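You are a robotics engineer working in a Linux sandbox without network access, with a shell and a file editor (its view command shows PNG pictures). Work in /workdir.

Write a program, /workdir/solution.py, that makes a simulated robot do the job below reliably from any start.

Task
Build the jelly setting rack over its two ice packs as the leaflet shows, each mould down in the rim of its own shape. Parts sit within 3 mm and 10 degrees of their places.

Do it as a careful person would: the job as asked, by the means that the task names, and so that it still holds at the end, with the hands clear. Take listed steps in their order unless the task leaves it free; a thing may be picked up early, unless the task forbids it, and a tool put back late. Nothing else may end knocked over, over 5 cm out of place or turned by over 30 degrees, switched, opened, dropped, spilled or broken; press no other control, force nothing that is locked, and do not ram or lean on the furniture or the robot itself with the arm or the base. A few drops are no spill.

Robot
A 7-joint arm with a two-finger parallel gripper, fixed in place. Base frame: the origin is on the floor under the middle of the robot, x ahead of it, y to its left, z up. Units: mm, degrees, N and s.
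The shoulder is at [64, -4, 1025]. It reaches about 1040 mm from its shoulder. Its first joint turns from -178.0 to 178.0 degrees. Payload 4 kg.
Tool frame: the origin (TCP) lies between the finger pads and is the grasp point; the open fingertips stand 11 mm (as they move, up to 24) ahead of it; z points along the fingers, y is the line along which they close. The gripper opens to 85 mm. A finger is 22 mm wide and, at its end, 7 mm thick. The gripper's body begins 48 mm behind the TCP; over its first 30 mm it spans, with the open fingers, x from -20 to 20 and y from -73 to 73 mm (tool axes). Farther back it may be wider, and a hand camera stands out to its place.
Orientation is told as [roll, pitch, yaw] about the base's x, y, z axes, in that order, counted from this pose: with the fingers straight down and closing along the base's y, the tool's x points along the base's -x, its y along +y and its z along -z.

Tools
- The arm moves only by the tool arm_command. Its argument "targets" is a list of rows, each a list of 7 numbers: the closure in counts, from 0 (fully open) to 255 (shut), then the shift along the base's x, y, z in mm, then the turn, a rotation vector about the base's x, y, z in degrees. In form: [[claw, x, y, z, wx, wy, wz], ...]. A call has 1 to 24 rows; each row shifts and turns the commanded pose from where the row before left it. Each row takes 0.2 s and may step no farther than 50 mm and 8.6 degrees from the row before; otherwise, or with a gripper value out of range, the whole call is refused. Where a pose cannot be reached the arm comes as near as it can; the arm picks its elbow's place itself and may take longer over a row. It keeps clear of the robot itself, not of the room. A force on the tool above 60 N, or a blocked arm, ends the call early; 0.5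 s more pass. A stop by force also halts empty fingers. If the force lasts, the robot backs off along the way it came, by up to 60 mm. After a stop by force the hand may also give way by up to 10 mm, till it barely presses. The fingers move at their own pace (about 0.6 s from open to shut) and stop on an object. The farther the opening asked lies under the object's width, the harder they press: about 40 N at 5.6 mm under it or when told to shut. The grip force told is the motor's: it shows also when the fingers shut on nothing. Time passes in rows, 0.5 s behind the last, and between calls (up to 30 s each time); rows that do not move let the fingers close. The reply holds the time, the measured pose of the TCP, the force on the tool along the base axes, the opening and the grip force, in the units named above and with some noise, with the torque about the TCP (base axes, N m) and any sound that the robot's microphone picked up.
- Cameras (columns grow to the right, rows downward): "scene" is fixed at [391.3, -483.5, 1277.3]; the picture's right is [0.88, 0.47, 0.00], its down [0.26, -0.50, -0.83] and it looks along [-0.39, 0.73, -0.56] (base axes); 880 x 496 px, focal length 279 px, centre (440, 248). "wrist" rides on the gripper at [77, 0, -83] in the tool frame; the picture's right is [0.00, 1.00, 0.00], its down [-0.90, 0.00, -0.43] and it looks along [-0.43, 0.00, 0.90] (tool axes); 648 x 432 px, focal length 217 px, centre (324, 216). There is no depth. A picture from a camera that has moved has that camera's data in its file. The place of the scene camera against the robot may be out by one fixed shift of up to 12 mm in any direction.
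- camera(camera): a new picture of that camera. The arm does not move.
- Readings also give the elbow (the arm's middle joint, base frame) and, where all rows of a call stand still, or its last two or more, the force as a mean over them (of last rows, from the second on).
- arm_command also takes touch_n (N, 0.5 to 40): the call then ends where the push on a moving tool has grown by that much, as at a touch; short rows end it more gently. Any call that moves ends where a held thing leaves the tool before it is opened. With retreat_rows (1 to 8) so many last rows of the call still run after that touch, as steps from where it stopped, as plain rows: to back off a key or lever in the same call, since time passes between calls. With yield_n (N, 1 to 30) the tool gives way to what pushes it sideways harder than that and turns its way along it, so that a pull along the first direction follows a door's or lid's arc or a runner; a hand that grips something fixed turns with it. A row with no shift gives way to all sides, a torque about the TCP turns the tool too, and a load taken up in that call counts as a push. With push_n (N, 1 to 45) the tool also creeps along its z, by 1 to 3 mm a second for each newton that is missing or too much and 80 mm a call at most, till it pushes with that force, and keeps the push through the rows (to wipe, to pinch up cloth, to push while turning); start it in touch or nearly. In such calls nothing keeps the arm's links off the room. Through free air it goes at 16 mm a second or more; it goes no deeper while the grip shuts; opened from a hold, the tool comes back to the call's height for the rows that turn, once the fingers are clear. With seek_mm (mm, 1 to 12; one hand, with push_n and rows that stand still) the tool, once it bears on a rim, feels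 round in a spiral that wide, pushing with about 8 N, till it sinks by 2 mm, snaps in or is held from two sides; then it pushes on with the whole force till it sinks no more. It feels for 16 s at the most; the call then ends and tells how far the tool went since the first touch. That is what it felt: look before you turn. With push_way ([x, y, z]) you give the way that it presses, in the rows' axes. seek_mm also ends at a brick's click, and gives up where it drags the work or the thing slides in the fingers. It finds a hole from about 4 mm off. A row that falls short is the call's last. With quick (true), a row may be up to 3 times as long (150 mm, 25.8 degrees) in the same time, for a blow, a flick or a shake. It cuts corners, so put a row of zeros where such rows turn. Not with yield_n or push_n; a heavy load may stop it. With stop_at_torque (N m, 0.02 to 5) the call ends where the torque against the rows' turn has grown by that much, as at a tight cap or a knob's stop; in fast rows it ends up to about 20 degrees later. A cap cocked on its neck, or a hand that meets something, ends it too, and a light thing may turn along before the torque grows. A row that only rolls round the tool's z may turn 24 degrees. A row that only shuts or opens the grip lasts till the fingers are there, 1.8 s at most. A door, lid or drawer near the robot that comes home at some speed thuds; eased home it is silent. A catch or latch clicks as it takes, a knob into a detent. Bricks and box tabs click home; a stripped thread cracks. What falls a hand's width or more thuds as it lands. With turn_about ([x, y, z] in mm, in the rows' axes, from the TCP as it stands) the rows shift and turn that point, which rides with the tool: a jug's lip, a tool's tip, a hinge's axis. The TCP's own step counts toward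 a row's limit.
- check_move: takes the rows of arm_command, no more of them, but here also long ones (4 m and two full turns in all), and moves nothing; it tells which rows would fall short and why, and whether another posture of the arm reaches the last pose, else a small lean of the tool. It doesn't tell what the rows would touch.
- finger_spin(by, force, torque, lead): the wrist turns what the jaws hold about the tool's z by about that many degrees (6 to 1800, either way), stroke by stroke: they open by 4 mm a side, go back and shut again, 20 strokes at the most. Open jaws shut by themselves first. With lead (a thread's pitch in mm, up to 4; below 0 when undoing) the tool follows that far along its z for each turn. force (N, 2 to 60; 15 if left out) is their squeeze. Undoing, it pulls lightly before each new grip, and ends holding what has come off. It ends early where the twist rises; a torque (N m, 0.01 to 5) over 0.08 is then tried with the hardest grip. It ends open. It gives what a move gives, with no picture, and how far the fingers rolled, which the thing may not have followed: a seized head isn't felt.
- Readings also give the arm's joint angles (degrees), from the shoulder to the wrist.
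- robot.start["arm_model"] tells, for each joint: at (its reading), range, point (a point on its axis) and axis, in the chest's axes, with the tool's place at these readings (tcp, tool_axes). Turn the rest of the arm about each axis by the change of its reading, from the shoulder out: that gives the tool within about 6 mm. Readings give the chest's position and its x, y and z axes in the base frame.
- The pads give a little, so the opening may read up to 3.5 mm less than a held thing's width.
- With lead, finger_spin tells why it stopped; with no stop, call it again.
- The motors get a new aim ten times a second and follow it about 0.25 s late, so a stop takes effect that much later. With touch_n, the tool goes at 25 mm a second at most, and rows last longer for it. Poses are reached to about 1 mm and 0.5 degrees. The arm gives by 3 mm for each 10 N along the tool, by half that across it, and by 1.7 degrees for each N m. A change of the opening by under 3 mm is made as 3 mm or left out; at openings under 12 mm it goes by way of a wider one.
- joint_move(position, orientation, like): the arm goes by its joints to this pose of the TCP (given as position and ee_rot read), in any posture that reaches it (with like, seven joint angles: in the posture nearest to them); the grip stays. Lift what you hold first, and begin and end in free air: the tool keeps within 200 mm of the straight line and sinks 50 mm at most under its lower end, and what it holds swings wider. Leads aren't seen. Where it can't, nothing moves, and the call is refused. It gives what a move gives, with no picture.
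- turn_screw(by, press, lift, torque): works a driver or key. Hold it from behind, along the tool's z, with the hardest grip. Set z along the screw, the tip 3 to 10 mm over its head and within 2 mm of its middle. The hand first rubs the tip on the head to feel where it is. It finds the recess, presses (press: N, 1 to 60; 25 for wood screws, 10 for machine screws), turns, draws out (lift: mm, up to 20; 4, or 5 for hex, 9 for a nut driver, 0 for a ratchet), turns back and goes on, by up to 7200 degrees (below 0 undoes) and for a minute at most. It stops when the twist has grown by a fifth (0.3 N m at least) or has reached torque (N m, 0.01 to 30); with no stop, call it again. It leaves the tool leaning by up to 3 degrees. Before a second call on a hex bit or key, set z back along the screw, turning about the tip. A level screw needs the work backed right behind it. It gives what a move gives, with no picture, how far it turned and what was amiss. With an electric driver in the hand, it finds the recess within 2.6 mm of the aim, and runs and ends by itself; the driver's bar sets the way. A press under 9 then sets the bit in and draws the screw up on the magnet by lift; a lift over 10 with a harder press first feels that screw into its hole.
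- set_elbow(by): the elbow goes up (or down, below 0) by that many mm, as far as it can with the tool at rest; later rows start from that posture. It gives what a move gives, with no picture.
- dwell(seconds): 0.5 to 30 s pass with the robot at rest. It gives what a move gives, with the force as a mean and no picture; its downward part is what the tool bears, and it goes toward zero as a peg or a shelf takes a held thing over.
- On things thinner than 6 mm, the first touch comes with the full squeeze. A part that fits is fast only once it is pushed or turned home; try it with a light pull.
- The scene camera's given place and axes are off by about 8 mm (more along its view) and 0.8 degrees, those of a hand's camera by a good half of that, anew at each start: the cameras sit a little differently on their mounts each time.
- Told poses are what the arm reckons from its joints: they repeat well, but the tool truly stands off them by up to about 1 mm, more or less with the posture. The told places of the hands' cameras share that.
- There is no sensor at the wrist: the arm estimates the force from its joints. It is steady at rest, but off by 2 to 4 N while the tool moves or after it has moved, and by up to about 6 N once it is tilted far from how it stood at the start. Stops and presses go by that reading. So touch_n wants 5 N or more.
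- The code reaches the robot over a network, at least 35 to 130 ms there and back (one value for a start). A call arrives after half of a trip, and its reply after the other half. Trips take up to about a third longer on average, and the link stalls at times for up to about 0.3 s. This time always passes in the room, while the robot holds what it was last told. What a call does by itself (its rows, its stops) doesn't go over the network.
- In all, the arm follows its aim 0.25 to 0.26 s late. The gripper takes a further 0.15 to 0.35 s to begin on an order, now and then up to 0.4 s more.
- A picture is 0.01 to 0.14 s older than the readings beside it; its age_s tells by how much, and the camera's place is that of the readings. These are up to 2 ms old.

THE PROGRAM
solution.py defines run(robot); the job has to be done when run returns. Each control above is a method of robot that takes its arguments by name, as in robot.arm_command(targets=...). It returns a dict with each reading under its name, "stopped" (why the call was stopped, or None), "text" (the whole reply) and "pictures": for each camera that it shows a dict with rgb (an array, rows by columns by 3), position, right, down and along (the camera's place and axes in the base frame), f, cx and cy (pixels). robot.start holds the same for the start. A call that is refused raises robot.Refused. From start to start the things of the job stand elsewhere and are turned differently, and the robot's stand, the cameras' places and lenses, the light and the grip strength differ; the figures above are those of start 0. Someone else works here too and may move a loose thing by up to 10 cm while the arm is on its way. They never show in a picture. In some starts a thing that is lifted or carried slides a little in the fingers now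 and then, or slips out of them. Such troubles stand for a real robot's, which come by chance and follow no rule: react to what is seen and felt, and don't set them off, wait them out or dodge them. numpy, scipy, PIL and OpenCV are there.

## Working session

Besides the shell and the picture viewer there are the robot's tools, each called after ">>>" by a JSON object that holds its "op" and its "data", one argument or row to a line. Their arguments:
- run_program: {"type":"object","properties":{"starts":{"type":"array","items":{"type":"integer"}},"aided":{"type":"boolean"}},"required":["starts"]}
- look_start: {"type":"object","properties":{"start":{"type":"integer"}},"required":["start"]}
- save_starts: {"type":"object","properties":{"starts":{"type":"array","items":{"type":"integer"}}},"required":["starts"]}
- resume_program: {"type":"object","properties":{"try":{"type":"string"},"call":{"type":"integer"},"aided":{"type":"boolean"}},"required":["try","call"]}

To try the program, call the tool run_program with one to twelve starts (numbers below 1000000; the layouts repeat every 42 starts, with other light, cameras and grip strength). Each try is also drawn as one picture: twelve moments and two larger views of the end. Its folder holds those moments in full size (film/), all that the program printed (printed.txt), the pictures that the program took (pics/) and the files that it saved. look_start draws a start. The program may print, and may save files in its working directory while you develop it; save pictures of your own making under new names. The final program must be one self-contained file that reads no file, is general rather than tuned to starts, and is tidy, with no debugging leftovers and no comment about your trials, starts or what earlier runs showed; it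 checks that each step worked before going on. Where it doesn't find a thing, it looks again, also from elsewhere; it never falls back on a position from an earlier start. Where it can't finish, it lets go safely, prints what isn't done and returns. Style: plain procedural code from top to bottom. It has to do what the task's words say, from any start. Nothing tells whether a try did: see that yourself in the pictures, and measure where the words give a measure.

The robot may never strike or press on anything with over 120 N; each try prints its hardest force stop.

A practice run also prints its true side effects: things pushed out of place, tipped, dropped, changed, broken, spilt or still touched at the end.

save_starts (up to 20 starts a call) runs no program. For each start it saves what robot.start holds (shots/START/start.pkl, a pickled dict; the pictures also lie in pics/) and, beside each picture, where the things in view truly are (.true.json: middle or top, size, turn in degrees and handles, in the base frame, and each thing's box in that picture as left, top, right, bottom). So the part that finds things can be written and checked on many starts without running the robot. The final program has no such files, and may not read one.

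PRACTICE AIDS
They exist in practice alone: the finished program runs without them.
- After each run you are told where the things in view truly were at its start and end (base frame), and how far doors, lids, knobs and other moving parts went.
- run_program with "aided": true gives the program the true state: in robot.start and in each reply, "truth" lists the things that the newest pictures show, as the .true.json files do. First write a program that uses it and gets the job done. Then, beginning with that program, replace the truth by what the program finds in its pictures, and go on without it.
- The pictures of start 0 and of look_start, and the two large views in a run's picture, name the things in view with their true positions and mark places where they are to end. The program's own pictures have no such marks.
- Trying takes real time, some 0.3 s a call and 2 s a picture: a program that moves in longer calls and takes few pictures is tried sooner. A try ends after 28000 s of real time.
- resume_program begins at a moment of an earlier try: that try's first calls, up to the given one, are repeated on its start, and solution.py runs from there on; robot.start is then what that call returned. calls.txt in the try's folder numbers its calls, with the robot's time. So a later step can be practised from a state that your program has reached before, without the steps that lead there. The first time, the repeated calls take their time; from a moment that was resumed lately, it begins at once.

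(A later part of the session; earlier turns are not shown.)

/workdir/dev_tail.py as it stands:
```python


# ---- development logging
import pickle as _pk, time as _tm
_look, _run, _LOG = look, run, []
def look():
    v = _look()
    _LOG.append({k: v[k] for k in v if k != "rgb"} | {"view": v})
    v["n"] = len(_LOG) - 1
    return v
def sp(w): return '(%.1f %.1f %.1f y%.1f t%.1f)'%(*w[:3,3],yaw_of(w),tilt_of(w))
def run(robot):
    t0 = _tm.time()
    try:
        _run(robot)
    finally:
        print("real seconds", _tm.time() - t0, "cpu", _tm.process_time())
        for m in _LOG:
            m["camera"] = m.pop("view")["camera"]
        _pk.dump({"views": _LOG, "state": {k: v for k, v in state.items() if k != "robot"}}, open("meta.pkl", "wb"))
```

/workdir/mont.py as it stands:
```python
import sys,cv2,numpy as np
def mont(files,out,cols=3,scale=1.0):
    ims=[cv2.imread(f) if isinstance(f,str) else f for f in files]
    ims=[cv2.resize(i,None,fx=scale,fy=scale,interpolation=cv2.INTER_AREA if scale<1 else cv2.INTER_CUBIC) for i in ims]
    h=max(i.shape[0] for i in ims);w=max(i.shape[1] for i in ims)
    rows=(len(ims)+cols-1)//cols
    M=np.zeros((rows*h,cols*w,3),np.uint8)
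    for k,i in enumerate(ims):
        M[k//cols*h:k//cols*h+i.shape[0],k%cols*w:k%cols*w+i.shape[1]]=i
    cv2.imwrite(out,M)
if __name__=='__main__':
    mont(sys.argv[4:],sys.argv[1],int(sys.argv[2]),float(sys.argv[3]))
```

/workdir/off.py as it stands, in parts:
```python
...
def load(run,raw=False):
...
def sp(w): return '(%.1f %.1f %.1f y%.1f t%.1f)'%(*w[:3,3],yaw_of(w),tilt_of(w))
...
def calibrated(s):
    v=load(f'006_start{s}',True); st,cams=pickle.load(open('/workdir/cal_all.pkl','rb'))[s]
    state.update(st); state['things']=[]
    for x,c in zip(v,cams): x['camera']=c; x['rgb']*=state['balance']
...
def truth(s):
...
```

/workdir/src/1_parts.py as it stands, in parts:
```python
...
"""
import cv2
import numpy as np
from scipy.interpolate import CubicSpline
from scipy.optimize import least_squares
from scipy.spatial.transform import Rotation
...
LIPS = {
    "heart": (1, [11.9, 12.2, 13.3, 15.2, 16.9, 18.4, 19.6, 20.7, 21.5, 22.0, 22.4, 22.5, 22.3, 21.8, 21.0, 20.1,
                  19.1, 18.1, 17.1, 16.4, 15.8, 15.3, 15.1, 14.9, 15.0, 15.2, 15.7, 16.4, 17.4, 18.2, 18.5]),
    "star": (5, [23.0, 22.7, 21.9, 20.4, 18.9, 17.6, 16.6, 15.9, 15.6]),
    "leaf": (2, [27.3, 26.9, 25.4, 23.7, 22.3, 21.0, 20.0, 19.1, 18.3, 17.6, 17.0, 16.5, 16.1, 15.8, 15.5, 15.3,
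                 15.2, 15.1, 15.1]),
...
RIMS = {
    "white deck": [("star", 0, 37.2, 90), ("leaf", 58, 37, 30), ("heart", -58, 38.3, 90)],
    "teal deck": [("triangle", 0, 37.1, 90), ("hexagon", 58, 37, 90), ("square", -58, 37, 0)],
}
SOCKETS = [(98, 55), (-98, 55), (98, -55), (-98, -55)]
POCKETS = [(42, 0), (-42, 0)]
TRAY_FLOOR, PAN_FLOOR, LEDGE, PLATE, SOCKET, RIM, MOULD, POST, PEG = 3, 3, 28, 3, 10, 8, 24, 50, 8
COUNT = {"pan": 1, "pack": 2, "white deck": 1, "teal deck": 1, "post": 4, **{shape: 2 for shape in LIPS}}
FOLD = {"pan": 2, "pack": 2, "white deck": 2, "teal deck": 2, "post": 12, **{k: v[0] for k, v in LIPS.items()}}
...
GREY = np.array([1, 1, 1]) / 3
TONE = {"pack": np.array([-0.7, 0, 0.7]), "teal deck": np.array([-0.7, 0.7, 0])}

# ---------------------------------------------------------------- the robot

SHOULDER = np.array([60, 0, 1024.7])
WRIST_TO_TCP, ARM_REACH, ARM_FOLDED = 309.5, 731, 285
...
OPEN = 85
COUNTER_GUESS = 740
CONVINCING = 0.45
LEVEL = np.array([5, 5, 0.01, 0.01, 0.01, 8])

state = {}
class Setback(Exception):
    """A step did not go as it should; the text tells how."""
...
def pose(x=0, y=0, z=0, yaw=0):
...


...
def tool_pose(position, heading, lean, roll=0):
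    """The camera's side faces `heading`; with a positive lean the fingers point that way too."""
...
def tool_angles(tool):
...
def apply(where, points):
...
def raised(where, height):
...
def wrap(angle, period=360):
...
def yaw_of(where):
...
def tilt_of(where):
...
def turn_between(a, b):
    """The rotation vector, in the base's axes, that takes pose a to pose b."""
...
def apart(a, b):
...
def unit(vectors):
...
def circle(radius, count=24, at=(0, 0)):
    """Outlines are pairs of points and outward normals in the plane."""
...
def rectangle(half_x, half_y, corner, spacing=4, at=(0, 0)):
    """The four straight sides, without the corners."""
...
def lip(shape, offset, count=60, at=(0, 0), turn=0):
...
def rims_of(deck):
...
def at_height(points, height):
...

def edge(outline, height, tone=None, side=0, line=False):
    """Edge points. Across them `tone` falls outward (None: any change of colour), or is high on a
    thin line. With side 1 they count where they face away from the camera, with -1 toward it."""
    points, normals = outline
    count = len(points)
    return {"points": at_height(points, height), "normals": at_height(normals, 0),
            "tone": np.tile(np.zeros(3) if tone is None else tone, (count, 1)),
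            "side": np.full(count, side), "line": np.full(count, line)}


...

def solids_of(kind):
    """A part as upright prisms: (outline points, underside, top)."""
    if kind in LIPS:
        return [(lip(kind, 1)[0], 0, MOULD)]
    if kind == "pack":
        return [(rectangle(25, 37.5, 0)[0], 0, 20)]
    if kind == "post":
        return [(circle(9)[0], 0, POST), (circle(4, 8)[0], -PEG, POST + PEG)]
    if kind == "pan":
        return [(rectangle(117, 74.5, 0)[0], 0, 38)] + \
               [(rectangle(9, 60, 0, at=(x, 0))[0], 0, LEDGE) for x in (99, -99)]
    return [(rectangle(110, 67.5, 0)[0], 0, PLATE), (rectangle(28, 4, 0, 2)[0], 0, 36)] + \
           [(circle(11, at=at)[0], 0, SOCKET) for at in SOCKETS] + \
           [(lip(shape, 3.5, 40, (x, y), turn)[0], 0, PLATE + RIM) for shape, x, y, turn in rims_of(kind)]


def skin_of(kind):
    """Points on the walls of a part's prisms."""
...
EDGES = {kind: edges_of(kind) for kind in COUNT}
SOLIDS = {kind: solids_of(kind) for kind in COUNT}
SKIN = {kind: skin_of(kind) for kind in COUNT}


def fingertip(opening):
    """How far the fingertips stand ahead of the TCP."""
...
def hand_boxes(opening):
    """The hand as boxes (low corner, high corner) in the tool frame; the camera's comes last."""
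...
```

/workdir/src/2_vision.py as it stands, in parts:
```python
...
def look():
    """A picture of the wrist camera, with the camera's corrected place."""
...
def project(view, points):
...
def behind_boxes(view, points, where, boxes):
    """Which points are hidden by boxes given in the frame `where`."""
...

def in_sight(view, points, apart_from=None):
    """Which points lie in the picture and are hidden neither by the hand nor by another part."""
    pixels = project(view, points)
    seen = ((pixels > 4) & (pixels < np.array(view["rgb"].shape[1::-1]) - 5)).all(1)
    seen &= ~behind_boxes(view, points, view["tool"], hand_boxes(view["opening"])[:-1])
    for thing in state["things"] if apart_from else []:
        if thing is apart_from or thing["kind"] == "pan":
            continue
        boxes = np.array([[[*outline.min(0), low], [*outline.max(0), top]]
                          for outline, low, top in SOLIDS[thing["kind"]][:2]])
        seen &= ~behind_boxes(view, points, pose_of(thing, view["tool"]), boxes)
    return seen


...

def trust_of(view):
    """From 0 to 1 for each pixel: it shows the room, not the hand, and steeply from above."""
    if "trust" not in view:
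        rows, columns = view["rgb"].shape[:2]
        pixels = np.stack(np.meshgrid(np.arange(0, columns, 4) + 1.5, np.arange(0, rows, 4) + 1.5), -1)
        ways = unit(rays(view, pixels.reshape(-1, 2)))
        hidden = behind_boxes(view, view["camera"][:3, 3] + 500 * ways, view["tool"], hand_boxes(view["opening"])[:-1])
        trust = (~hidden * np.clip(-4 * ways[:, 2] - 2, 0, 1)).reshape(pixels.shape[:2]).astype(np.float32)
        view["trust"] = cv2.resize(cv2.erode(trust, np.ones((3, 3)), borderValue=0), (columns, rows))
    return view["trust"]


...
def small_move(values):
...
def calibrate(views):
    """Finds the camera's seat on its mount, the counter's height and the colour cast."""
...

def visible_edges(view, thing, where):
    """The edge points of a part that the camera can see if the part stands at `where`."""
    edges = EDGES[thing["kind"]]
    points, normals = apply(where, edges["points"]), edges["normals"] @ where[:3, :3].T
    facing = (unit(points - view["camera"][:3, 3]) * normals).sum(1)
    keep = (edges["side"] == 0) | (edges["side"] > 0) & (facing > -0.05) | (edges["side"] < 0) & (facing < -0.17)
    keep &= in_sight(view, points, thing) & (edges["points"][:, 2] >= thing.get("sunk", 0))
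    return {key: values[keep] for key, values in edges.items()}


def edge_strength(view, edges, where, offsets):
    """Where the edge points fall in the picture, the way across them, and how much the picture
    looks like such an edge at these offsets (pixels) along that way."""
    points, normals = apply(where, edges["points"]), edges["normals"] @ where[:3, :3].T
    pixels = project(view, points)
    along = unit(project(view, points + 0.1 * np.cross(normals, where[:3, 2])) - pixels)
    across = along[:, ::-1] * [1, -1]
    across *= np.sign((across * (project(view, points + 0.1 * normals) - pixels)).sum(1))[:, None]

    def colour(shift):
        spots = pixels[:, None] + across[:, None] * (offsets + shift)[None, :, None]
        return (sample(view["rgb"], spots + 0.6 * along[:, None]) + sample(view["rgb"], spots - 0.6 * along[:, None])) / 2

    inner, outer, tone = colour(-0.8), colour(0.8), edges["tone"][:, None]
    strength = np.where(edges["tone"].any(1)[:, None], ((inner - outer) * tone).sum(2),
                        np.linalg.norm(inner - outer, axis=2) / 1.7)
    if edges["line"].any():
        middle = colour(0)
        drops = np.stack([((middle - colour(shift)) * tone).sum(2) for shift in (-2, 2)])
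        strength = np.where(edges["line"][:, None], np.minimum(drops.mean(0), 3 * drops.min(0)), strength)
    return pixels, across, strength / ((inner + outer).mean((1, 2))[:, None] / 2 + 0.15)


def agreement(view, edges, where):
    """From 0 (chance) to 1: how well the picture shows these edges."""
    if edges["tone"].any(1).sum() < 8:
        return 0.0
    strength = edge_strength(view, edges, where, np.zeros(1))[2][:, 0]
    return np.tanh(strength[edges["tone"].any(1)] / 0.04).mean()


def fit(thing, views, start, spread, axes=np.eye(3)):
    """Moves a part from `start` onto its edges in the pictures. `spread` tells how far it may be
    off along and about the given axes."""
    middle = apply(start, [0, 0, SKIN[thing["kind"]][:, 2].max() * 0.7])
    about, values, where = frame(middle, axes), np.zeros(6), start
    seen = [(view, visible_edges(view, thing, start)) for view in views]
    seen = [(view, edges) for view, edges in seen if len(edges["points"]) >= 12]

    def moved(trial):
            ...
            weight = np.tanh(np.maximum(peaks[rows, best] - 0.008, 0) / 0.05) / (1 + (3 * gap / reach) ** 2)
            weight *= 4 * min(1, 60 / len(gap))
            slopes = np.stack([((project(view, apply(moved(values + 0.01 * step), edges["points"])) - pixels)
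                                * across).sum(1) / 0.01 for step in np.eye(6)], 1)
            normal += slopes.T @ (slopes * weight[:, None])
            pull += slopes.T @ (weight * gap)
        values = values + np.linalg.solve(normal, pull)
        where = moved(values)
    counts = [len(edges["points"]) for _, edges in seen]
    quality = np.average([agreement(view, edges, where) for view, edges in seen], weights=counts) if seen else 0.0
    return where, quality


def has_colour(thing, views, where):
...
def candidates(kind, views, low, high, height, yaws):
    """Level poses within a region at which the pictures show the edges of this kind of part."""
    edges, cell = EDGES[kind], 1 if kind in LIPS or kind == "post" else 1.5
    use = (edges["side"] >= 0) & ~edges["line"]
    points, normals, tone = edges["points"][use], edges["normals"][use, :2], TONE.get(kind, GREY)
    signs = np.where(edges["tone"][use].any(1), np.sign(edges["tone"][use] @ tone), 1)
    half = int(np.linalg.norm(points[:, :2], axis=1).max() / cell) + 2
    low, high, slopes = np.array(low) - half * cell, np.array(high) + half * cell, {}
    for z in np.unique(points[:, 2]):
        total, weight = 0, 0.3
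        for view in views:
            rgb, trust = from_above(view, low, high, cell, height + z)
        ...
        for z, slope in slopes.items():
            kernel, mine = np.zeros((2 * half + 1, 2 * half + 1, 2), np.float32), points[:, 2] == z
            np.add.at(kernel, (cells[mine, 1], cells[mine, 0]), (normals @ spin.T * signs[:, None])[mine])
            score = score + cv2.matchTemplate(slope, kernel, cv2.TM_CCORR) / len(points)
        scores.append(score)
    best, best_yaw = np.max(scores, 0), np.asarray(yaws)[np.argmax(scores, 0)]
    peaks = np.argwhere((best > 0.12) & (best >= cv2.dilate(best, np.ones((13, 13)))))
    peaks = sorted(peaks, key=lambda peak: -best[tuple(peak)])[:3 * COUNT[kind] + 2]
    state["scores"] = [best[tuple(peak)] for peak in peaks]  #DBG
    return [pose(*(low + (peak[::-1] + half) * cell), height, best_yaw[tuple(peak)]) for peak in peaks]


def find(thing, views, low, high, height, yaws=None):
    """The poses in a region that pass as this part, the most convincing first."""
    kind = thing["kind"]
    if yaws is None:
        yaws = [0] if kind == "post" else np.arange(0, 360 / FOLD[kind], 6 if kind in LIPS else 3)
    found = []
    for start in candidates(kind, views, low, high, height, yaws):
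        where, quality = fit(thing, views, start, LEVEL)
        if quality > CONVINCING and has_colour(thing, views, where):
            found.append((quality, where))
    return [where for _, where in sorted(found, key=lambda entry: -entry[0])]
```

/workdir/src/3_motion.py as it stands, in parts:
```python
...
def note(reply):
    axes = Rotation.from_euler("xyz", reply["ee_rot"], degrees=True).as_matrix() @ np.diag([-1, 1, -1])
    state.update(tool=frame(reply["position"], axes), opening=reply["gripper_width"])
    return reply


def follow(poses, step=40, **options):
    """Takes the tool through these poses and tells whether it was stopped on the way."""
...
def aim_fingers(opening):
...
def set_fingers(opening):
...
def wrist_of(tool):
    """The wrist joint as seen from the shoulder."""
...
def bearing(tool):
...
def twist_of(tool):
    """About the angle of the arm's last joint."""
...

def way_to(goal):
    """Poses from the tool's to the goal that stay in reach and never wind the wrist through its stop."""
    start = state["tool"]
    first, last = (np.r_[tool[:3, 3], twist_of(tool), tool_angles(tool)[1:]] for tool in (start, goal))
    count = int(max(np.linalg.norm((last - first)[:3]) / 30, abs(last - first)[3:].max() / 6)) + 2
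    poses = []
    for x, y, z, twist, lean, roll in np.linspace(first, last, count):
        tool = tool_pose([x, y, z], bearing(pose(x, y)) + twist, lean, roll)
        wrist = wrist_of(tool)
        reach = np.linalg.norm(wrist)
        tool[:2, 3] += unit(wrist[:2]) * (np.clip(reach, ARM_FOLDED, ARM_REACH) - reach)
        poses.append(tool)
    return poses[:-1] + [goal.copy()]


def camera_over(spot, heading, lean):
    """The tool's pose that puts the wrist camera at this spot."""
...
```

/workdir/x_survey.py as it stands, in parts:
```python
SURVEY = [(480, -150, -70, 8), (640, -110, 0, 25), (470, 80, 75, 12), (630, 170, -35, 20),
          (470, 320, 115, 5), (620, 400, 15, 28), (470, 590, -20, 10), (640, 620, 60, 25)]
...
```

View /workdir/view/a.png

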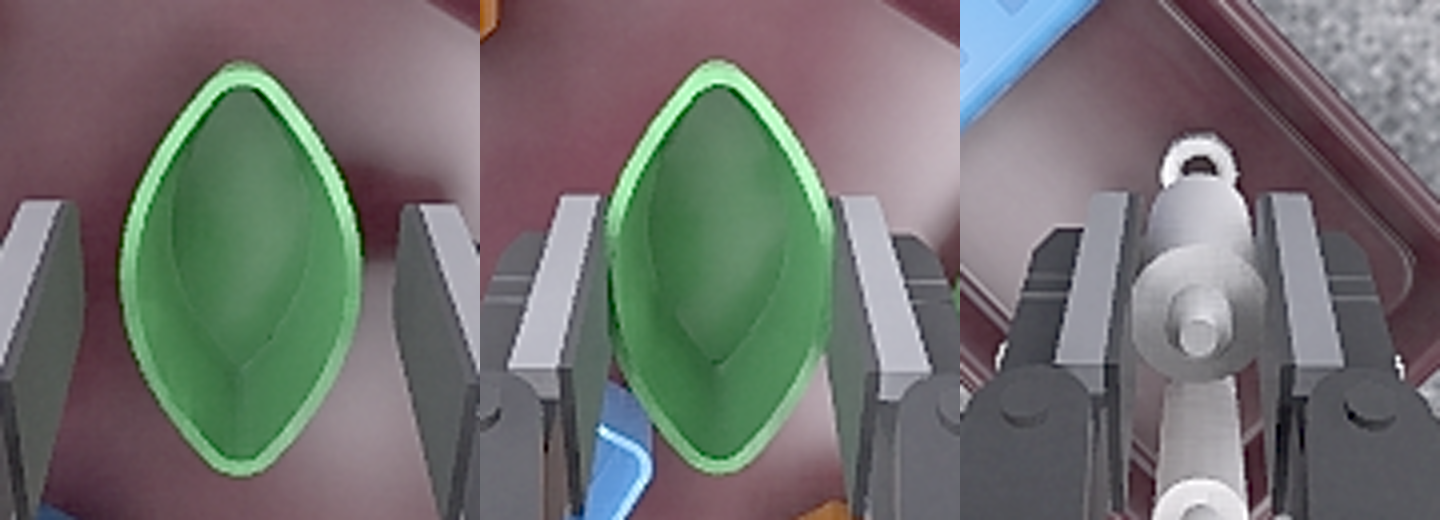

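```bash
cd /workdir && python3 - <<'E'
p=open('src/1_parts.py').read()
a=p.index('def edge(outline'); b=p.index('def solids_of(')
p=p[:a]+'''def edge(outline, height, tone=None, facing=(-2, 2), line=False):
    """Edge points. Across them `tone` falls outward (None: any change of colour), or is high on a
    thin line. They show within a range of `facing`: -1 is toward the camera, 1 away from it."""
    points, normals = outline
    count = len(points)
    return {"points": at_height(points, height), "normals": at_height(normals, 0),
            "tone": np.tile(np.zeros(3) if tone is None else tone, (count, 1)),
            "facing": np.tile(facing, (count, 1)), "line": np.full(count, line)}


def edges_of(kind):
    tone, near, far = TONE.get(kind, GREY), (-2, 0), (0, 2)
    if kind in LIPS:
        parts = [edge(lip(kind, -1), MOULD, -GREY), edge(lip(kind, 1), MOULD, GREY, (-2, -0.15)),
                 edge(lip(kind, 1), MOULD, None, (-0.15, 2)), edge(lip(kind, -1.1), 2, None, (-2, -0.15))]
    elif kind == "pack":
        parts = [edge(rectangle(25, 37.5, 5, 2.5), 16.7, tone, far), edge(rectangle(25, 37.5, 5, 2.5), 3.7, tone, near)]
        parts += [edge(rectangle(15.7, 2.6, 1.5, 4, (0, y)), 20, -GREY) for y in (-18.7, 0, 18.7)]
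    elif kind == "post":
        parts = [edge(circle(9, 40), POST, GREY, far), edge(circle(9, 40), POST, None, near),
                 edge(circle(9, 40), 0, None, (-2, -0.06)), edge(circle(2.2, 10), POST + PEG, GREY),
                 edge(circle(3.8, 16), POST, -GREY, (-2, -0.2))]
    elif kind == "pan":
        parts = [edge(rectangle(116, 73.5, 20), 38, GREY, line=True), edge(rectangle(114.9, 72.4, 20), 38, -GREY)]
        parts += [edge(rectangle(8.6, 59.8, 2, 3, (x, 0)), LEDGE, GREY) for x in (99, -99)]
    else:
        parts = [edge(rectangle(110, 67.5, 24), PLATE, tone, far), edge(rectangle(110, 67.5, 24), 1, tone, near)]
        parts += [edge(circle(11, 20, at), SOCKET, GREY) for at in SOCKETS]
        parts += [edge(circle(4.5, 14, at), SOCKET - 1, -GREY) for at in SOCKETS]
        parts += [edge(lip(shape, 2.8, 30, (x, y), turn), PLATE + RIM, GREY, line=True)
                  for shape, x, y, turn in rims_of(kind)]
    return {key: np.concatenate([part[key] for part in parts]) for key in parts[0]}


'''+p[b:]
p=p.replace('''COUNT = {"pan": 1, "pack": 2, "white deck": 1, "teal deck": 1, "post": 4, **{shape: 2 for shape in LIPS}}''','''COUNT = {"pan": 1, "white deck": 1, "teal deck": 1, "pack": 2, **{shape: 2 for shape in LIPS}, "post": 4}''')
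p=p.replace('''
# ---------------------------------------------------------------- the robot
''','''# Over a part's underside: the height of the grip, and the least height of the fingertips.
HOLD = {"pack": (15, 5), "post": (40, 24), **{deck: (25, 13) for deck in RIMS}, **{shape: (22, 10.5) for shape in LIPS}}
# The directions in which the jaws may close on a part, each with its drawback.
JAWS = {"pack": {0: 0}, "post": {0: 0}, "white deck": {90: 0}, "teal deck": {90: 0}, "square": {0: 0},
        "hexagon": {30: 0}, "triangle": {0: 0}, "star": {0: 0}, "heart": {0: 0, 90: 0.6, 135: 0.4, -135: 0.4},
        "leaf": {90: 0, 78: 2.5, 102: 2.5, 0: 4}}

# ---------------------------------------------------------------- the robot
''')
p=p.replace('LEVEL = np.array([5, 5, 0.01, 0.01, 0.01, 8])\n','''# How far a part may be off, along and about three axes, as it stands or as it hangs in the jaws.
STANDING, TIPPED = np.array([5, 5, 0.7, 0.1, 0.1, 8]), np.array([5, 5, 4, 8, 8, 8])
FIRM, SLID = np.array([0.7, 1, 0.7, 0.3, 0.5, 1]), np.array([4, 1, 4, 2, 10, 5])
HOVER, HEADROOM = 40, 16
''')
open('src/1_parts.py','w').write(p)

s=open('src/2_vision.py').read()
a=s.index('def in_sight('); b=s.index('def trust_of(')
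s=s[:a]+'''def in_sight(view, points, owner):
    """Which points of a part lie in the picture and are hidden neither by the hand nor by another part."""
    pixels = project(view, points)
    seen = ((pixels > 4) & (pixels < np.array(view["rgb"].shape[1::-1]) - 5)).all(1)
    seen &= ~behind_boxes(view, points, view["tool"], hand_boxes(view["opening"])[:-1])
    for thing in state["things"]:
        if thing is not owner and thing["kind"] != "pan":
            seen &= ~behind_boxes(view, points, pose_of(thing, view["tool"]), BULK[thing["kind"]])
    return seen


'''+s[b:]
a=s.index('def visible_edges('); b=s.index('def edge_strength(')
s=s[:a]+'''def visible_edges(view, thing, where):
    """The edge points of a part that the camera can see if the part stands at `where`."""
    edges = EDGES[thing["kind"]]
    points, normals = apply(where, edges["points"]), edges["normals"] @ where[:3, :3].T
    facing = (unit(points - view["camera"][:3, 3]) * normals).sum(1)
    keep = (edges["facing"][:, 0] < facing) & (facing <= edges["facing"][:, 1]) & in_sight(view, points, thing)
    if thing["kind"] in LIPS and isinstance(thing.get("on"), dict):
        keep &= edges["points"][:, 2] > RIM
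    return {key: values[keep] for key, values in edges.items()}


'''+s[b:]
a=s.index('def agreement('); b=s.index('def fit(')
s=s[:a]+'''def agreement(view, edges, where):
    """For each edge point, up to 1: how well the picture shows it. Chance gives about 0."""
    strength = edge_strength(view, edges, where, np.zeros(1))[2][:, 0]
    return np.tanh((strength - 0.03 * ~edges["tone"].any(1)) / 0.04)


'''+s[b:]
s=s.replace('''    counts = [len(edges["points"]) for _, edges in seen]
    quality = np.average([agreement(view, edges, where) for view, edges in seen], weights=counts) if seen else 0.0
    return where, quality
''','''    return where, np.concatenate([np.zeros(6)] + [agreement(view, edges, where) for view, edges in seen]).mean()
''')
s=s.replace('''    edges, cell = EDGES[kind], 1 if kind in LIPS or kind == "post" else 1.5
    use = (edges["side"] >= 0) & ~edges["line"]''','''    edges, cell = EDGES[kind], 1 if kind in LIPS or kind == "post" else 2
    use = ((edges["facing"][:, 1] > 0) | (edges["points"][:, 2] == POST) & ~edges["tone"].any(1)) & ~edges["line"]''')
s=s.replace('''    state["scores"] = [best[tuple(peak)] for peak in peaks]  #DBG
    return [pose(*(low + (peak[::-1] + half) * cell), height, best_yaw[tuple(peak)]) for peak in peaks]
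''','''    return [(best[tuple(peak)], pose(*(low + (peak[::-1] + half) * cell), height, best_yaw[tuple(peak)]))
            for peak in peaks]
''')
a=s.index('def find(')
s=s[:a]+'''def taken(thing, where):
    """Whether what seems to be this part at `where` is rather a part that is known already."""
    for other in state["things"]:
        offset = abs(apply(np.linalg.inv(pose_of(other)), where[:3, 3]))
        if other is not thing and other["kind"] == thing["kind"] and (offset < BULK[other["kind"]][0, 1] * 1.3).all():
            return True
        if thing["kind"] == "post" and other["kind"] in RIMS and (offset < [135, 92, 25]).all():
            return True
    return False


def find(thing, views, low, high, height):
    """The upright poses in a region that pass as this part, the most convincing first."""
    kind, found = thing["kind"], []
    yaws = [0] if kind == "post" else np.arange(0, 360 / FOLD[kind], 8 if kind in LIPS else 4)
    for score, start in candidates(kind, views, low, high, height, yaws):
        where, quality = fit(thing, views, start, STANDING)
        if quality > CONVINCING and has_colour(thing, views, where) and not taken(thing, where):
            found.append((score * quality, where))
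    return [where for _, where in sorted(found, key=lambda entry: -entry[0])]


def refit(thing, views, spread=STANDING):
    """The pose of a part that is about where it was believed to be, or None if it is not there."""
    start = pose_of(thing)
    nearby = candidates(thing["kind"], views, start[:2, 3] - 8, start[:2, 3] + 8, start[2, 3],
                        yaw_of(start) + np.arange(-8, 9, 4))
    fits = [fit(thing, views, where, spread) for where in [start] + [where for _, where in nearby[:2]]]
    where, quality = max(fits, key=lambda entry: entry[1])
    print("    refit", thing["kind"], sp(start), "->", sp(where), "q %.2f" % quality, [v.get("n") for v in views])  #DBG
    return where if quality > CONVINCING * 0.7 and has_colour(thing, views, where) else None


def refit_held(thing, view):
    """Measures how a part sits in the jaws; a slide is believed only if the picture clearly shows it."""
    start, axes = pose_of(thing), state["tool"][:3, :3]
    grip = state["tool"] @ pose(z=fingertip(state["opening"]) - 10)
    where, quality = fit(thing, [view], start, FIRM, axes)
    shifts = np.random.default_rng(0).normal(0, SLID * [1, 0.5, 1, 0.3, 1, 0.6], (30, 6)) * np.linspace(0, 1.2, 30)[:, None]
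    slid, better = max((fit(thing, [view], grip @ small_move(shift) @ np.linalg.inv(grip) @ start, SLID, axes)
                        for shift in shifts), key=lambda entry: entry[1])
    print("    held", thing["kind"], "firm", rel(start, where), "q %.2f" % quality, "slid", rel(start, slid), "q %.2f" % better, view.get("n"))  #DBG
    if better > quality + 0.08:
        where, quality = slid, better
    if quality < CONVINCING * 0.6:
        raise Setback(f"the {thing['kind']} does not show between the fingers as it should")
    set_pose(thing, where)
'''
open('src/2_vision.py','w').write(s)

p=open('src/1_parts.py').read()
p=p.replace('SKIN = {kind: skin_of(kind) for kind in COUNT}\n','''SKIN = {kind: skin_of(kind) for kind in COUNT}
BULK = {kind: np.array([[[*outline.min(0), low], [*outline.max(0), top]] for outline, low, top in SOLIDS[kind][:2]])
        for kind in COUNT}
''')
p+='''

# ---------------------------------------------------------------- where the parts are

def base_of(thing, tool=None):
    """A thing's pose is kept relative to what it is "on": nothing, another thing, or the hand."""
    if thing["on"] == "hand":
        return state["tool"] if tool is None else tool
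    return np.eye(4) if thing["on"] is None else pose_of(thing["on"])


def pose_of(thing, tool=None):
    return base_of(thing, tool) @ thing["pose"]


def set_pose(thing, where):
    thing["pose"] = np.linalg.inv(base_of(thing)) @ where


def hand_over(thing, carrier):
    where = pose_of(thing)
    thing["on"] = carrier
    set_pose(thing, where)


def things_of(kind):
    return [thing for thing in state["things"] if thing["kind"] == kind]


def held():
    return next((thing for thing in state["things"] if thing["on"] == "hand"), None)
'''
open('src/1_parts.py','w').write(p)
E
cat >> src/3_motion.py <<'E'


def height_map():
    """The height of what stands on the counter, widened by a margin, in cells of 5 mm."""
    heights = np.full((400, 300), state["counter"] + 20, np.float32)
    for thing in state["things"]:
        for outline, low, top in SOLIDS[thing["kind"]] if thing["on"] != "hand" else []:
            points = apply(pose_of(thing), np.r_[at_height(outline, low), at_height(outline, top)])
            layer = np.zeros_like(heights)
            cv2.fillConvexPoly(layer, cv2.convexHull(map_cells(points)), points[:, 2].max())
            heights = np.maximum(heights, layer)
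    return cv2.dilate(heights, np.ones((7, 7)))


def map_cells(points):
    return np.clip(np.rint(points[:, :2] / 5 + [0, 200]), 0, [299, 399]).astype(np.int32)


def rises_needed(poses):
    """How far each pose of the tool must be raised for the hand and its load to pass over everything."""
    steps = np.stack(np.meshgrid([0, 0.5, 1], np.linspace(0, 1, 7), [0, 0.5, 1]), -1).reshape(-1, 3)
    boxes = np.r_[hand_boxes(state["opening"]), hand_boxes(OPEN * (1 - state["claw"] / 255))]
    body = np.vstack([low + (high - low) * steps for low, high in boxes])
    if held():
        body = np.r_[body, apply(held()["pose"], SKIN[held()["kind"]])]
    heights, rises = height_map(), []
    for tool in poses:
        points = apply(tool, body)
        columns, rows = map_cells(points).T
        rises.append(max(0, (heights[rows, columns] + HEADROOM - points[:, 2]).max()))
    return np.array(rises)


def travel(goal):
    """Straight up, over whatever stands in between, and straight down to the goal."""
    poses = way_to(goal)
    if apart(state["tool"], goal) > 8 or np.linalg.norm(turn_between(state["tool"], goal)) > 8:
        levels = maximum_filter1d([tool[2, 3] for tool in poses] + rises_needed(poses), 3)
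        levels = np.minimum(np.maximum.accumulate(levels), np.maximum.accumulate(levels[::-1])[::-1])
        poses = [within_reach(raised(tool, level - tool[2, 3])) for tool, level in zip(poses, levels)]
        poses = [poses[0], *poses, poses[-1], goal]
    if follow(poses):
        raise Setback("the hand was stopped on its way")
    miss = np.linalg.norm(state["tool"][:3, 3] - goal[:3, 3])
    print("    travel", goal[:3, 3].round(1), tool_angles(goal).round(0), "reach %.0f miss %.1f" % (np.linalg.norm(wrist_of(goal)), miss), state.get("joints"))  #DBG
    if miss > 6:
        raise Setback("the arm fell short of its goal")


def settle(goal):
    """Corrects the tool's pose until it is as near to the goal as the arm can tell."""
    for _ in range(3):
        if np.linalg.norm(state["tool"][:3, 3] - goal[:3, 3]) < 0.6 and np.linalg.norm(turn_between(state["tool"], goal)) < 0.4:
            return
        if follow([goal], 10):
            raise Setback("the hand was stopped on its way")


def lower(goal):
    """Goes down gently to the goal or to a touch, and tells how much of the way is left."""
    follow([goal], 2.5, touch_n=7)
    return state["tool"][2, 3] - goal[2, 3]


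def lift(height):
    if follow([raised(state["tool"], 12), raised(state["tool"], height)], 12):
        raise Setback("the hand was stopped on its way up")


def look_from(tool):
    travel(raised(tool, rises_needed([tool])[0]))
    return look()
E
python3 - <<'E'
s=open('/workdir/src/3_motion.py').read()
s=s.replace('''        tool = tool_pose([x, y, z], bearing(pose(x, y)) + twist, lean, roll)
        wrist = wrist_of(tool)
        reach = np.linalg.norm(wrist)
        tool[:2, 3] += unit(wrist[:2]) * (np.clip(reach, ARM_FOLDED, ARM_REACH) - reach)
        poses.append(tool)
    return poses[:-1] + [goal.copy()]
''','''        poses.append(within_reach(tool_pose([x, y, z], bearing(pose(x, y)) + twist, lean, roll)))
    return [start, *poses[1:-1], goal]
''')
s=s.replace('''def way_to(goal):''','''def within_reach(tool):
    wrist = wrist_of(tool)
    reach = np.linalg.norm(wrist)
    return pose(*unit(wrist[:2]) * (np.clip(reach, ARM_FOLDED, ARM_REACH + 2) - reach)) @ tool


def way_to(goal):''')
s=s.replace('''opening=reply["gripper_width"])
''','''opening=reply["gripper_width"])
    state["joints"] = reply["joint angles"]  #DBG
    if reply.get("stopped") or "sound" in reply.get("text", ""): print("    REPLY", reply["time"], reply["stopped"], reply["contact_force"], reply["gripper_width"], [l for l in reply["text"].split("\\n") if "sound" in l])  #DBG
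''')
open('/workdir/src/3_motion.py','w').write(s)
p=open('/workdir/src/1_parts.py').read()
p=p.replace('from scipy.optimize','from scipy.ndimage import maximum_filter1d\nfrom scipy.optimize')
open('/workdir/src/1_parts.py','w').write(p)
E
cat > src/4_plan.py <<'E'


# ---------------------------------------------------------------- planning a grip

def grip_on(kind, direction, side, lean):
    """The tool's pose in a part's own frame, and the part's width between the jaws."""
    outline = SOLIDS[kind][1 if kind in RIMS else 0][0]
    along = outline @ pose(yaw=direction)[:2, 0]
    contacts = [np.average(outline, 0, np.exp(-abs(along - end) / 0.3)) for end in (along.min(), along.max())]
    (height, floor), slant = HOLD[kind], np.radians(lean)
    depth = min(16, (height - floor - 11 * abs(np.sin(slant))) / np.cos(slant))
    tool = tool_pose([*np.mean(contacts, 0), height], direction + 90 * side, lean)
    return tool @ pose(z=depth - fingertip(np.ptp(along))), np.ptp(along)


def obstacles(near, apart_from):
    points = np.vstack([apply(pose_of(thing), SKIN[thing["kind"]]) for thing in state["things"] if thing is not apart_from])
    return points[(np.linalg.norm(points[:, :2] - near[:2, 3], axis=1) < 150) & (points[:, 2] > near[2, 3])]


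def room_for(tool, opening, points):
    """The gap between the hand and the nearest of these points."""
    local, boxes = apply(np.linalg.inv(tool), points), hand_boxes(opening)
    gaps = np.maximum(np.maximum(boxes[:, :1] - local, local - boxes[:, 1:]), 0)
    return np.sqrt(np.square(gaps).sum(2).min(initial=400))


def strain(tool, opening, points):
    """How ill a pose of the tool suits the arm and the room around it; infinite if it can't be taken."""
    reaches = [np.linalg.norm(wrist_of(raised(tool, height))) for height in (0, HOVER)]
    outward = tool[:2, 2] @ unit(tool[:2, 3] - SHOULDER[:2])
    if max(reaches) > ARM_REACH or min(reaches) < ARM_FOLDED or abs(twist_of(tool)) > 155 or outward < -0.35:
        return np.inf
    gap = room_for(tool, opening, points)
    if gap < 0.7:
        return np.inf
    return (max(0, 4 - gap) ** 2 / 2 + max(0, max(reaches) - 712) / 10 + max(0, 330 - min(reaches)) / 40
            + (twist_of(tool) / 140) ** 4 + max(0, -outward))


def turns_of(kind):
    return [pose(yaw=yaw) for yaw in np.arange(0, 360, 360 / FOLD[kind])]


def best_setting(kind, grip, width, seat, points):
    """The strain and the tool's pose for setting a part, held with this grip, into its seat."""
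    tools = [seat @ turn @ grip for turn in turns_of(kind)]
    return min(((strain(tool, width + 5, points) + off_course(tool), tool) for tool in tools), key=lambda entry: entry[0])


def off_course(tool):
    return np.linalg.norm(turn_between(state["tool"], tool)) / 300


def best_plan(things, seat):
    """The best way to take one of these parts, which are alike, so that it can be set into the seat."""
    kind, best = things[0]["kind"], {"cost": np.inf}
    around = [obstacles(pose_of(thing), thing) for thing in things]
    at_seat = [obstacles(seat, thing) for thing in things]
    for (direction, drawback), side, lean in product(JAWS[kind].items(), (1, -1), range(0, 41, 5)):
        grip, width = grip_on(kind, direction, side, lean)
        for thing, points, seat_points in zip(things, around, at_seat):
            base = drawback + (lean / 30) ** 2 + best_setting(kind, grip, width, seat, seat_points)[0]
            for turn, (slack, drawback_of_slack) in product(turns_of(kind) if base < best["cost"] else [], ((14, 0), (8, 1))):
                tool = pose_of(thing) @ turn @ grip
                cost = base + drawback_of_slack + strain(tool, width + slack, points) + off_course(tool)
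                if cost < best["cost"]:
                    best = {"cost": cost, "thing": thing, "tool": tool, "width": width, "opening": width + slack}
    return best if "thing" in best else None
E
sed -i 's/^import cv2$/from itertools import product\n\nimport cv2/' src/1_parts.py
cat > src/5_steps.py <<'E'


# ---------------------------------------------------------------- finding the parts

def look_around(shift=0):
    aim_fingers(OPEN)
    return [look_from(camera_over([x - shift, y + shift, state["counter"] + 250], heading + shift, lean))
            for x, y, heading, lean in SURVEY]


def floor_of(kind):
    return state["counter"] + {"pan": 0, "post": TRAY_FLOOR + SOCKET}.get(kind, TRAY_FLOOR)


def take_stock(views):
    for kind, count in COUNT.items():
        if len(things_of(kind)) < count:
            thing = {"kind": kind, "on": None}
            for where in find(thing, views, *WORKPLACE, floor_of(kind)):
                if len(things_of(kind)) < count and not taken(thing, where):
                    state["things"].append({**thing, "pose": where})
                    print("  found", kind, sp(where))  #DBG


def survey():
    views = look_around()
    calibrate(views)
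    print("calibrated", state["mount"][:3, 3], state["counter"])  #DBG
    take_stock(views)
    if len(state["things"]) < sum(COUNT.values()):
        take_stock(look_around(35))
    missing = [kind for kind, count in COUNT.items() if len(things_of(kind)) < count]
    if missing:
        raise Setback("not found: " + ", ".join(missing))


def views_of(where):
    """Two pictures of a place from above, from different sides."""
    spot = where[:3, 3] + [0, 0, 215]
    tools = [camera_over(spot - [*unit(spot[:2]) * 40, 0] + pose(yaw=bearing(where))[:3, 1] * side * 40,
                         bearing(where) - 25 * side, 18) for side in (1, -1)]
    return [look_from(within_reach(tool)) for tool in tools]


def nearby(thing, views):
    """A part that someone has shifted, if these pictures show it."""
    old = pose_of(thing)
    found = find(thing, views, old[:2, 3] - 120, old[:2, 3] + 120, old[2, 3])
    if not found:
        return None
    return min((found[0] @ turn for turn in turns_of(thing["kind"])), key=lambda new: np.linalg.norm(turn_between(old, new)))


def keep_track(thing, view):
    """Follows a part, looking for it if it is not where it was. What it stands on is taken to move with it."""
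    where = refit(thing, [view])
    if where is None:
        where = nearby(thing, [view])
    if where is None:
        where = nearby(thing, views_of(pose_of(thing)))
    if where is None:
        raise Setback(f"the {thing['kind']} is not where it was")
    change, root = where @ np.linalg.inv(pose_of(thing)), thing
    while root["on"] is not None:
        root = root["on"]
    shift = apart(where, pose_of(thing))
    set_pose(root, change @ pose_of(root))
    return shift


def note_neighbours(thing, view):
    for other in state["things"]:
        if other is not thing and other["on"] is None and other["kind"] in HOLD and other["kind"] not in RIMS \
                and apart(pose_of(other), pose_of(thing)) < 160 \
                and in_sight(view, apply(pose_of(other), EDGES[other["kind"]]["points"]), other).mean() > 0.9:
            where = refit(other, [view])
            where = nearby(other, [view]) if where is None else where
            if where is not None:
                set_pose(other, where)


# ---------------------------------------------------------------- taking a part and setting it

def take(kind, support, seat):
    """Grips a loose part of this kind and lifts it."""
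    choice, shift = [thing for thing in things_of(kind) if thing["on"] is None], np.inf
    for _ in range(8):
        plan = best_plan(choice, pose_of(support) @ seat)
        if plan is None:
            raise Setback(f"no grip suits the {kind}")
        thing, hover = plan["thing"], raised(plan["tool"], HOVER)
        if shift < 3 and apart(state["tool"], hover) < 6 and np.linalg.norm(turn_between(state["tool"], hover)) < 8:
            break
        print("  plan", kind, "cost %.1f width %.1f open %.1f" % (plan["cost"], plan["width"], plan["opening"]))  #DBG
        aim_fingers(plan["opening"])
        travel(hover)
        view = look()
        shift = keep_track(thing, view)
        note_neighbours(thing, view)
    else:
        raise Setback(f"the {kind} does not come to rest")
    aim_fingers(plan["opening"])
    settle(raised(plan["tool"], BULK[kind][:, 1, 2].max() - HOLD[kind][1] + 6))
    left = lower(plan["tool"])
    if left > 3:
        raise Setback(f"the fingers came down on something at the {kind}")
    set_fingers(0)
    print("    gripped left %.1f width %.1f" % (left, state["opening"]))  #DBG
    if abs(state["opening"] - plan["width"]) > 4:
        raise Setback(f"the jaws missed the {kind}")
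    state["width"] = state["opening"]
    hand_over(thing, "hand")
    lift(HOVER)
    return thing


def setting_for(thing, support, seat):
    where = pose_of(support) @ seat
    cost, tool = best_setting(thing["kind"], np.linalg.inv(thing["pose"]), state["width"], where, obstacles(where, thing))
    if cost == np.inf:
        raise Setback(f"the {thing['kind']} can't be set down as it is held")
    return tool


def put(thing, support, seat):
    """Sets the held part into its seat, lets go and checks it."""
    kind = thing["kind"]
    clear = 24 if kind == "pack" else 17
    if kind in RIMS:
        aside = raised(setting_for(thing, support, seat), 35)
        aside[:2, 3] -= pose_of(support)[:2, 1] * np.sign(pose_of(support)[0, 1]) * 135
        view = look_from(within_reach(aside))
        refit_held(thing, view)
        keep_track(support, view)
    for _ in range(6):
        goal = setting_for(thing, support, seat)
        travel(raised(goal, clear))
        view = look()
        refit_held(thing, view)
        if kind not in RIMS:
            keep_track(support, view)
        goal = setting_for(thing, support, seat)
        if apart(state["tool"], goal) > 5 or np.linalg.norm(turn_between(state["tool"], goal)) > 5:
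            continue
        settle(raised(goal, 13))
        left = lower(raised(goal, -1)) - 1
        print("    lowered left %.1f" % left, (state["tool"][:3, 3] - goal[:3, 3]).round(1), turn_between(goal, state["tool"]).round(1))  #DBG
        if left < 2.5:
            break
        lift(clear)
    else:
        raise Setback(f"the {kind} does not go down into its place")
    let_go(support)
    check(thing, support, seat, look())


def let_go(carrier):
    hand_over(held(), carrier)
    set_fingers(state["opening"] + 5.5)
    lift(HOVER + 10)


def check(thing, support, seat, view):
    where = refit(thing, [view], TIPPED)
    if where is not None:
        set_pose(thing, where)
    keep = pose_of(thing)
    below = refit(support, [view])
    off = np.linalg.inv((pose_of(support) if below is None else below) @ seat) @ keep
    turn = 0 if thing["kind"] == "post" else wrap(yaw_of(off), 360 / FOLD[thing["kind"]])
    print("  CHECK", thing["kind"], off[:3, 3].round(1), "turn %.1f tilt %.1f" % (turn, tilt_of(off)), where is None, below is None)  #DBG
    if where is None or np.linalg.norm(off[:2, 3]) > 2.2 or abs(off[2, 3]) > 3.5 or abs(turn) > 6 or tilt_of(off) > 6:
        hand_over(thing, None)
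        raise Setback(f"the {thing['kind']} does not sit in its place")


def recover():
    raise Setback("no recovery yet")


def fit_part(kind, support, seat):
    for _ in range(5):
        try:
            print("STEP", kind, sp(pose_of(support) @ seat))  #DBG
            return put(take(kind, support, seat), support, seat)
        except Setback as setback:
            print(f"Trying again: {setback}.")
            recover()
    raise Setback(f"the {kind} could not be put in its place")


def draw_near(deck, support, seat):
    """Slides a deck that is out of reach toward the robot, with the shut fingers behind its fin."""
    for _ in range(4):
        if best_plan([deck], pose_of(support) @ seat):
            return
        where = pose_of(deck)
        where = where @ pose(yaw=0 if where[1, 0] > 0 else 180)
        for roll in range(15, 46, 5):
            hook = where @ pose(y=-5, z=36) @ small_move(np.array([0, 0, 0, -roll, 0, 0])) @ pose(y=-9) \
                   @ tool_pose([0, 0, 0], 0, 30) @ pose(z=10 - fingertip(0))
            if np.linalg.norm(wrist_of(raised(hook, HOVER))) < ARM_REACH - 15:
                break
        aim_fingers(0)
        travel(raised(hook, HOVER))
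        if keep_track(deck, look()) > 3:
            continue
        if lower(hook) < 3:
            for distance in range(20, 151, 10):
                if best_plan([{**deck, "pose": where @ pose(y=distance - 15)}], pose_of(support) @ seat):
                    break
            pull = pose(*where[:2, 1] * (distance + 3))
            follow([pull @ hook], 5, touch_n=20)
            set_pose(deck, pose(*(state["tool"][:2, 3] - hook[:2, 3] - 3 * where[:2, 1])) @ pose_of(deck))
            follow([pose(*-4 * where[:2, 1]) @ state["tool"]])
        lift(HOVER)
        keep_track(deck, look())


def jobs():
    """The leaflet's steps as (kind, what it goes on, its seat there), the far ones first."""
    def far_first(support, seats):
        return sorted(seats, key=lambda seat: -np.linalg.norm((pose_of(support) @ seat)[:2, 3]))

    (pan,), (white,), (teal,) = (things_of(kind) for kind in ("pan", "white deck", "teal deck"))
    for seat in far_first(pan, [pose(x, y, PAN_FLOOR) for x, y in POCKETS]):
        yield "pack", pan, seat
    yield "white deck", pan, pose(z=LEDGE)
    for deck in (white, teal):
        if deck is teal:
            for seat in far_first(white, [pose(x, y, SOCKET) for x, y in SOCKETS]):
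                yield "post", white, seat
            yield "teal deck", white, pose(z=SOCKET + POST)
        for shape, _, _, _ in RIMS[deck["kind"]]:
            for seat in far_first(deck, [pose(x, y, PLATE, turn) for name, x, y, turn in rims_of(deck["kind"]) if name == shape]):
                yield shape, deck, seat


def run(robot):
    state.update(robot=robot, balance=np.ones(3, np.float32), mount=np.eye(4), counter=COUNTER_GUESS, things=[], claw=0)
    ready = tool_pose([450, 0, 1000], 0, 10)
    angles = Rotation.from_matrix(ready[:3, :3] @ np.diag([-1, 1, -1])).as_euler("xyz", degrees=True)
    note(robot.joint_move(position=ready[:3, 3].tolist(), orientation=angles.tolist(), like=[0, 15, 0, 90, 0, 70, 0]))
    try:
        survey()
        for kind, support, seat in jobs():
            if kind in RIMS:
                draw_near(things_of(kind)[0], support, seat)
            fit_part(kind, support, seat)
    except Setback as setback:
        print(f"Not done: {setback}.")
        look()
    look_from(camera_over(pose_of(things_of("pan")[0])[:3, 3] + [-60, 0, 300], 10, 20))
E
sed -i 's/^COUNTER_GUESS = 740$/COUNTER_GUESS, WORKPLACE = 740, ([320, -330], [850, 800])\n# The places of the camera over the counter for a survey: x, y, heading, lean.\nSURVEY = [(480, -150, -70, 8), (640, -110, 0, 25), (470, 80, 75, 12), (630, 170, -35, 20),\n          (470, 320, 115, 5), (620, 400, 15, 28), (470, 590, -20, 10), (640, 620, 60, 25)]/' src/1_parts.py
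cat >> dev_tail.py <<'E'
def rel(a, b): return '[%.1f %.1f %.1f | %.1f %.1f %.1f]' % (*(state["tool"][:3,:3].T @ (b[:3,3]-a[:3,3])), *(state["tool"][:3,:3].T @ turn_between(a, b)))
E
echo 'def rel(a, b): return "[%.1f %.1f %.1f | %.1f %.1f %.1f]" % (*(state["tool"][:3,:3].T @ (b[:3,3]-a[:3,3])), *(state["tool"][:3,:3].T @ turn_between(a, b)))' >> off.py
cat > t5.py <<'E'
from off import *
import io,contextlib
out={}
for s in (0,1,2,3,5,7,9,10,12,14,16,18):
    v=calibrated(s); state['tool']=v[-1]['tool']; t=time.time()
    with contextlib.redirect_stdout(io.StringIO()): take_stock(v)
    T=truth(s); bad=[]
    for th in state['things']:
        d=min(np.linalg.norm(c[:2]-th['pose'][:2,3]) for n,c,y in T)
        if d>6: bad.append((th['kind'],th['pose'][:2,3].round().tolist()))
    print(s,len(state['things']),'%.0fs'%(time.time()-t),bad,flush=True)
    out[s]=state['things']
pickle.dump(out,open('stock.pkl','wb'))
E
python3 t5.py
```

```text
0 21 66s [('hexagon', [730.0, -118.0]), ('post', [509.0, 182.0]), ('post', [469.0, 179.0]), ('post', [505.0, 224.0]), ('post', [466.0, 221.0])]
1 21 57s [('hexagon', [633.0, -108.0]), ('post', [400.0, 210.0]), ('post', [360.0, 210.0]), ('post', [360.0, 168.0]), ('post', [400.0, 168.0])]
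2 21 50s [('hexagon', [724.0, -76.0]), ('post', [457.0, 270.0]), ('post', [497.0, 273.0]), ('post', [500.0, 230.0]), ('post', [460.0, 228.0])]
3 21 47s [('hexagon', [730.0, -119.0]), ('post', [509.0, 215.0]), ('post', [508.0, 173.0]), ('post', [468.0, 174.0]), ('post', [468.0, 215.0])]
5 21 59s [('hexagon', [712.0, -122.0]), ('post', [524.0, 176.0]), ('post', [483.0, 217.0]), ('post', [484.0, 175.0]), ('post', [523.0, 218.0])]
7 21 54s [('hexagon', [778.0, -182.0]), ('post', [550.0, 160.0]), ('post', [510.0, 160.0]), ('post', [510.0, 117.0]), ('post', [550.0, 118.0])]
9 21 54s [('hexagon', [775.0, -114.0]), ('post', [515.0, 174.0]), ('post', [559.0, 211.0]), ('post', [519.0, 216.0]), ('post', [555.0, 170.0])]
10 21 47s [('hexagon', [614.0, -48.0]), ('post', [397.0, 264.0]), ('post', [358.0, 268.0]), ('post', [394.0, 222.0]), ('post', [354.0, 225.0])]
12 21 36s [('hexagon', [670.0, -70.0]), ('post', [439.0, 272.0]), ('post', [399.0, 271.0]), ('post', [440.0, 229.0]), ('post', [400.0, 228.0])]
14 21 36s [('hexagon', [665.0, -178.0]), ('post', [407.0, 161.0]), ('post', [448.0, 120.0]), ('post', [447.0, 162.0]), ('post', [408.0, 119.0])]
16 20 32s [('hexagon', [777.0, -228.0]), ('post', [497.0, 110.0]), ('post', [537.0, 113.0]), ('post', [499.0, 69.0]), ('post', [539.0, 71.0])]
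18 21 31s [('hexagon', [788.0, -175.0]), ('post', [526.0, 171.0]), ('post', [562.0, 126.0]), ('post', [566.0, 167.0]), ('post', [523.0, 129.0])]
```

```bash
cd /workdir && cat > t2.py <<'E'
from off import *
for s in map(int,sys.argv[1].split(',')):
    v=calibrated(s); print('start',s); state['tool']=v[-1]['tool']
    for kind in sys.argv[2].split(',') if len(sys.argv)>2 else COUNT:
        th={'kind':kind}; t=time.time()
        yaws=[0] if kind=='post' else np.arange(0,360/FOLD[kind],8 if kind in LIPS else 4)
        c=candidates(kind,v,*WORKPLACE,floor_of(kind),yaws); t1=time.time()-t
        o=[]
        for sc,st in c[:COUNT[kind]+1]:
            w,q=fit(th,v,st,STANDING); o.append('%.0f,%.0f s%.2f q%.2f %s'%(w[0,3],w[1,3],sc,q,'C' if has_colour(th,v,w) else '-'))
        print(' ',kind,'%.1fs'%t1,' | '.join(o))
E
python3 t2.py 16
cat > t6.py <<'E'
from off import *
import copy
S=pickle.load(open('stock.pkl','rb'))
base=S[3]; T3=truth(3)
def P(e): return pose(e[1][0],e[1][1],0,e[2])
for s in range(20):
    T=truth(s); state.update(things=copy.deepcopy(base),counter=740,opening=85,claw=0,tool=tool_pose([500,200,900],20,10))
    def ent(T,name,k=0): return [e for e in T if e[0]==name][k]
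    def decks(T): return sorted([e for e in T if 'deck' in e[0]],key=lambda e:e[1][0])
    def packs(T): return sorted([e for e in T if 'pack' in e[0]],key=lambda e:e[1][1])
    def hearts(T): return sorted([e for e in T if 'heart' in e[0]],key=lambda e:e[1][0])
    for th in state['things']:
        k=th['kind']
        a,b=(ent(T3,'ice pan'),ent(T,'ice pan')) if k=='pan' else (decks(T3)[0],decks(T)[0]) if 'deck' in k else (packs(T3)[0],packs(T)[0]) if k in('pack','post') else (hearts(T3)[0],hearts(T)[0])
        th['pose']=P(b)@np.linalg.inv(P(a))@th['pose']
    o=[]; t=time.time()
    for kind,sup,seat in jobs():
        ch=[t for t in things_of(kind) if t['on'] is None]
        p=best_plan(ch,pose_of(sup)@seat)
        if p is None:
            o.append(kind[:4]+':NONE'); th=ch[0]
        else:
            th=p['thing']; a=tool_angles(p['tool']); 
            if p['cost']>2.5: o.append('%s:%.1f l%.0f w%.0f'%(kind[:4],p['cost'],a[1],p['width']))
        th['on']=sup; th['pose']=seat
    print(s,'%.0fs'%(time.time()-t),o,flush=True)
E
python3 t6.py
```

```text
start 16
  pan 3.2s 692,180 s0.45 q0.83 C | 717,183 s0.30 q0.35 C
  white deck 4.0s 573,465 s0.59 q0.74 C | 728,464 s0.53 q0.33 -
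  teal deck 4.2s 728,464 s0.50 q0.82 C | 573,465 s0.25 q0.31 -
  pack 3.5s 513,183 s0.42 q0.94 C | 515,259 s0.41 q0.33 C | 697,-144 s0.26 q0.22 -
  heart 3.8s 618,-90 s0.69 q0.98 C | 543,-97 s0.69 q0.98 C | 693,-156 s0.47 q0.81 -
  star 0.8s 690,-84 s0.66 q0.98 C | 553,-246 s0.45 q0.92 C | 706,-239 s0.20 q0.42 -
  leaf 2.1s 703,-234 s0.57 q0.96 C | 628,-240 s0.56 q0.96 C | 616,-93 s0.27 q0.47 -
  square 1.5s 696,-159 s0.69 q0.99 C | 771,-153 s0.64 q0.98 C | 623,-90 s0.41 q0.61 -
  triangle 1.7s 765,-78 s0.67 q0.98 C | 547,-172 s0.66 q0.98 C | 621,-156 s0.33 q0.46 -
  hexagon 1.1s 622,-165 s0.71 q0.98 C | 777,-228 s0.60 q0.98 C | 769,-70 s0.30 q0.45 -
  post 0.7s 497,110 s0.74 q0.85 C | 537,113 s0.74 q0.81 C | 539,71 s0.74 q0.76 C | 499,69 s0.72 q0.82 C | 663,528 s0.52 q0.43 -
0 6s []
1 9s []
2 6s ['teal:4.2 l40 w8']
3 6s []
4 4s ['teal:NONE']
5 3s ['teal:NONE']
6 6s []
7 6s ['teal:NONE']
8 5s ['teal:NONE']
9 5s ['leaf:2.9 l25 w32', 'teal:NONE', 'tria:3.4 l10 w39']
10 7s ['teal:2.6 l40 w8']
11 5s ['teal:2.9 l40 w8']
12 7s ['teal:NONE']
13 8s []
14 6s []
15 6s []
16 6s ['teal:2.8 l40 w8']
17 6s []
18 4s ['leaf:3.0 l25 w32', 'tria:2.8 l10 w39']
19 5s []
```

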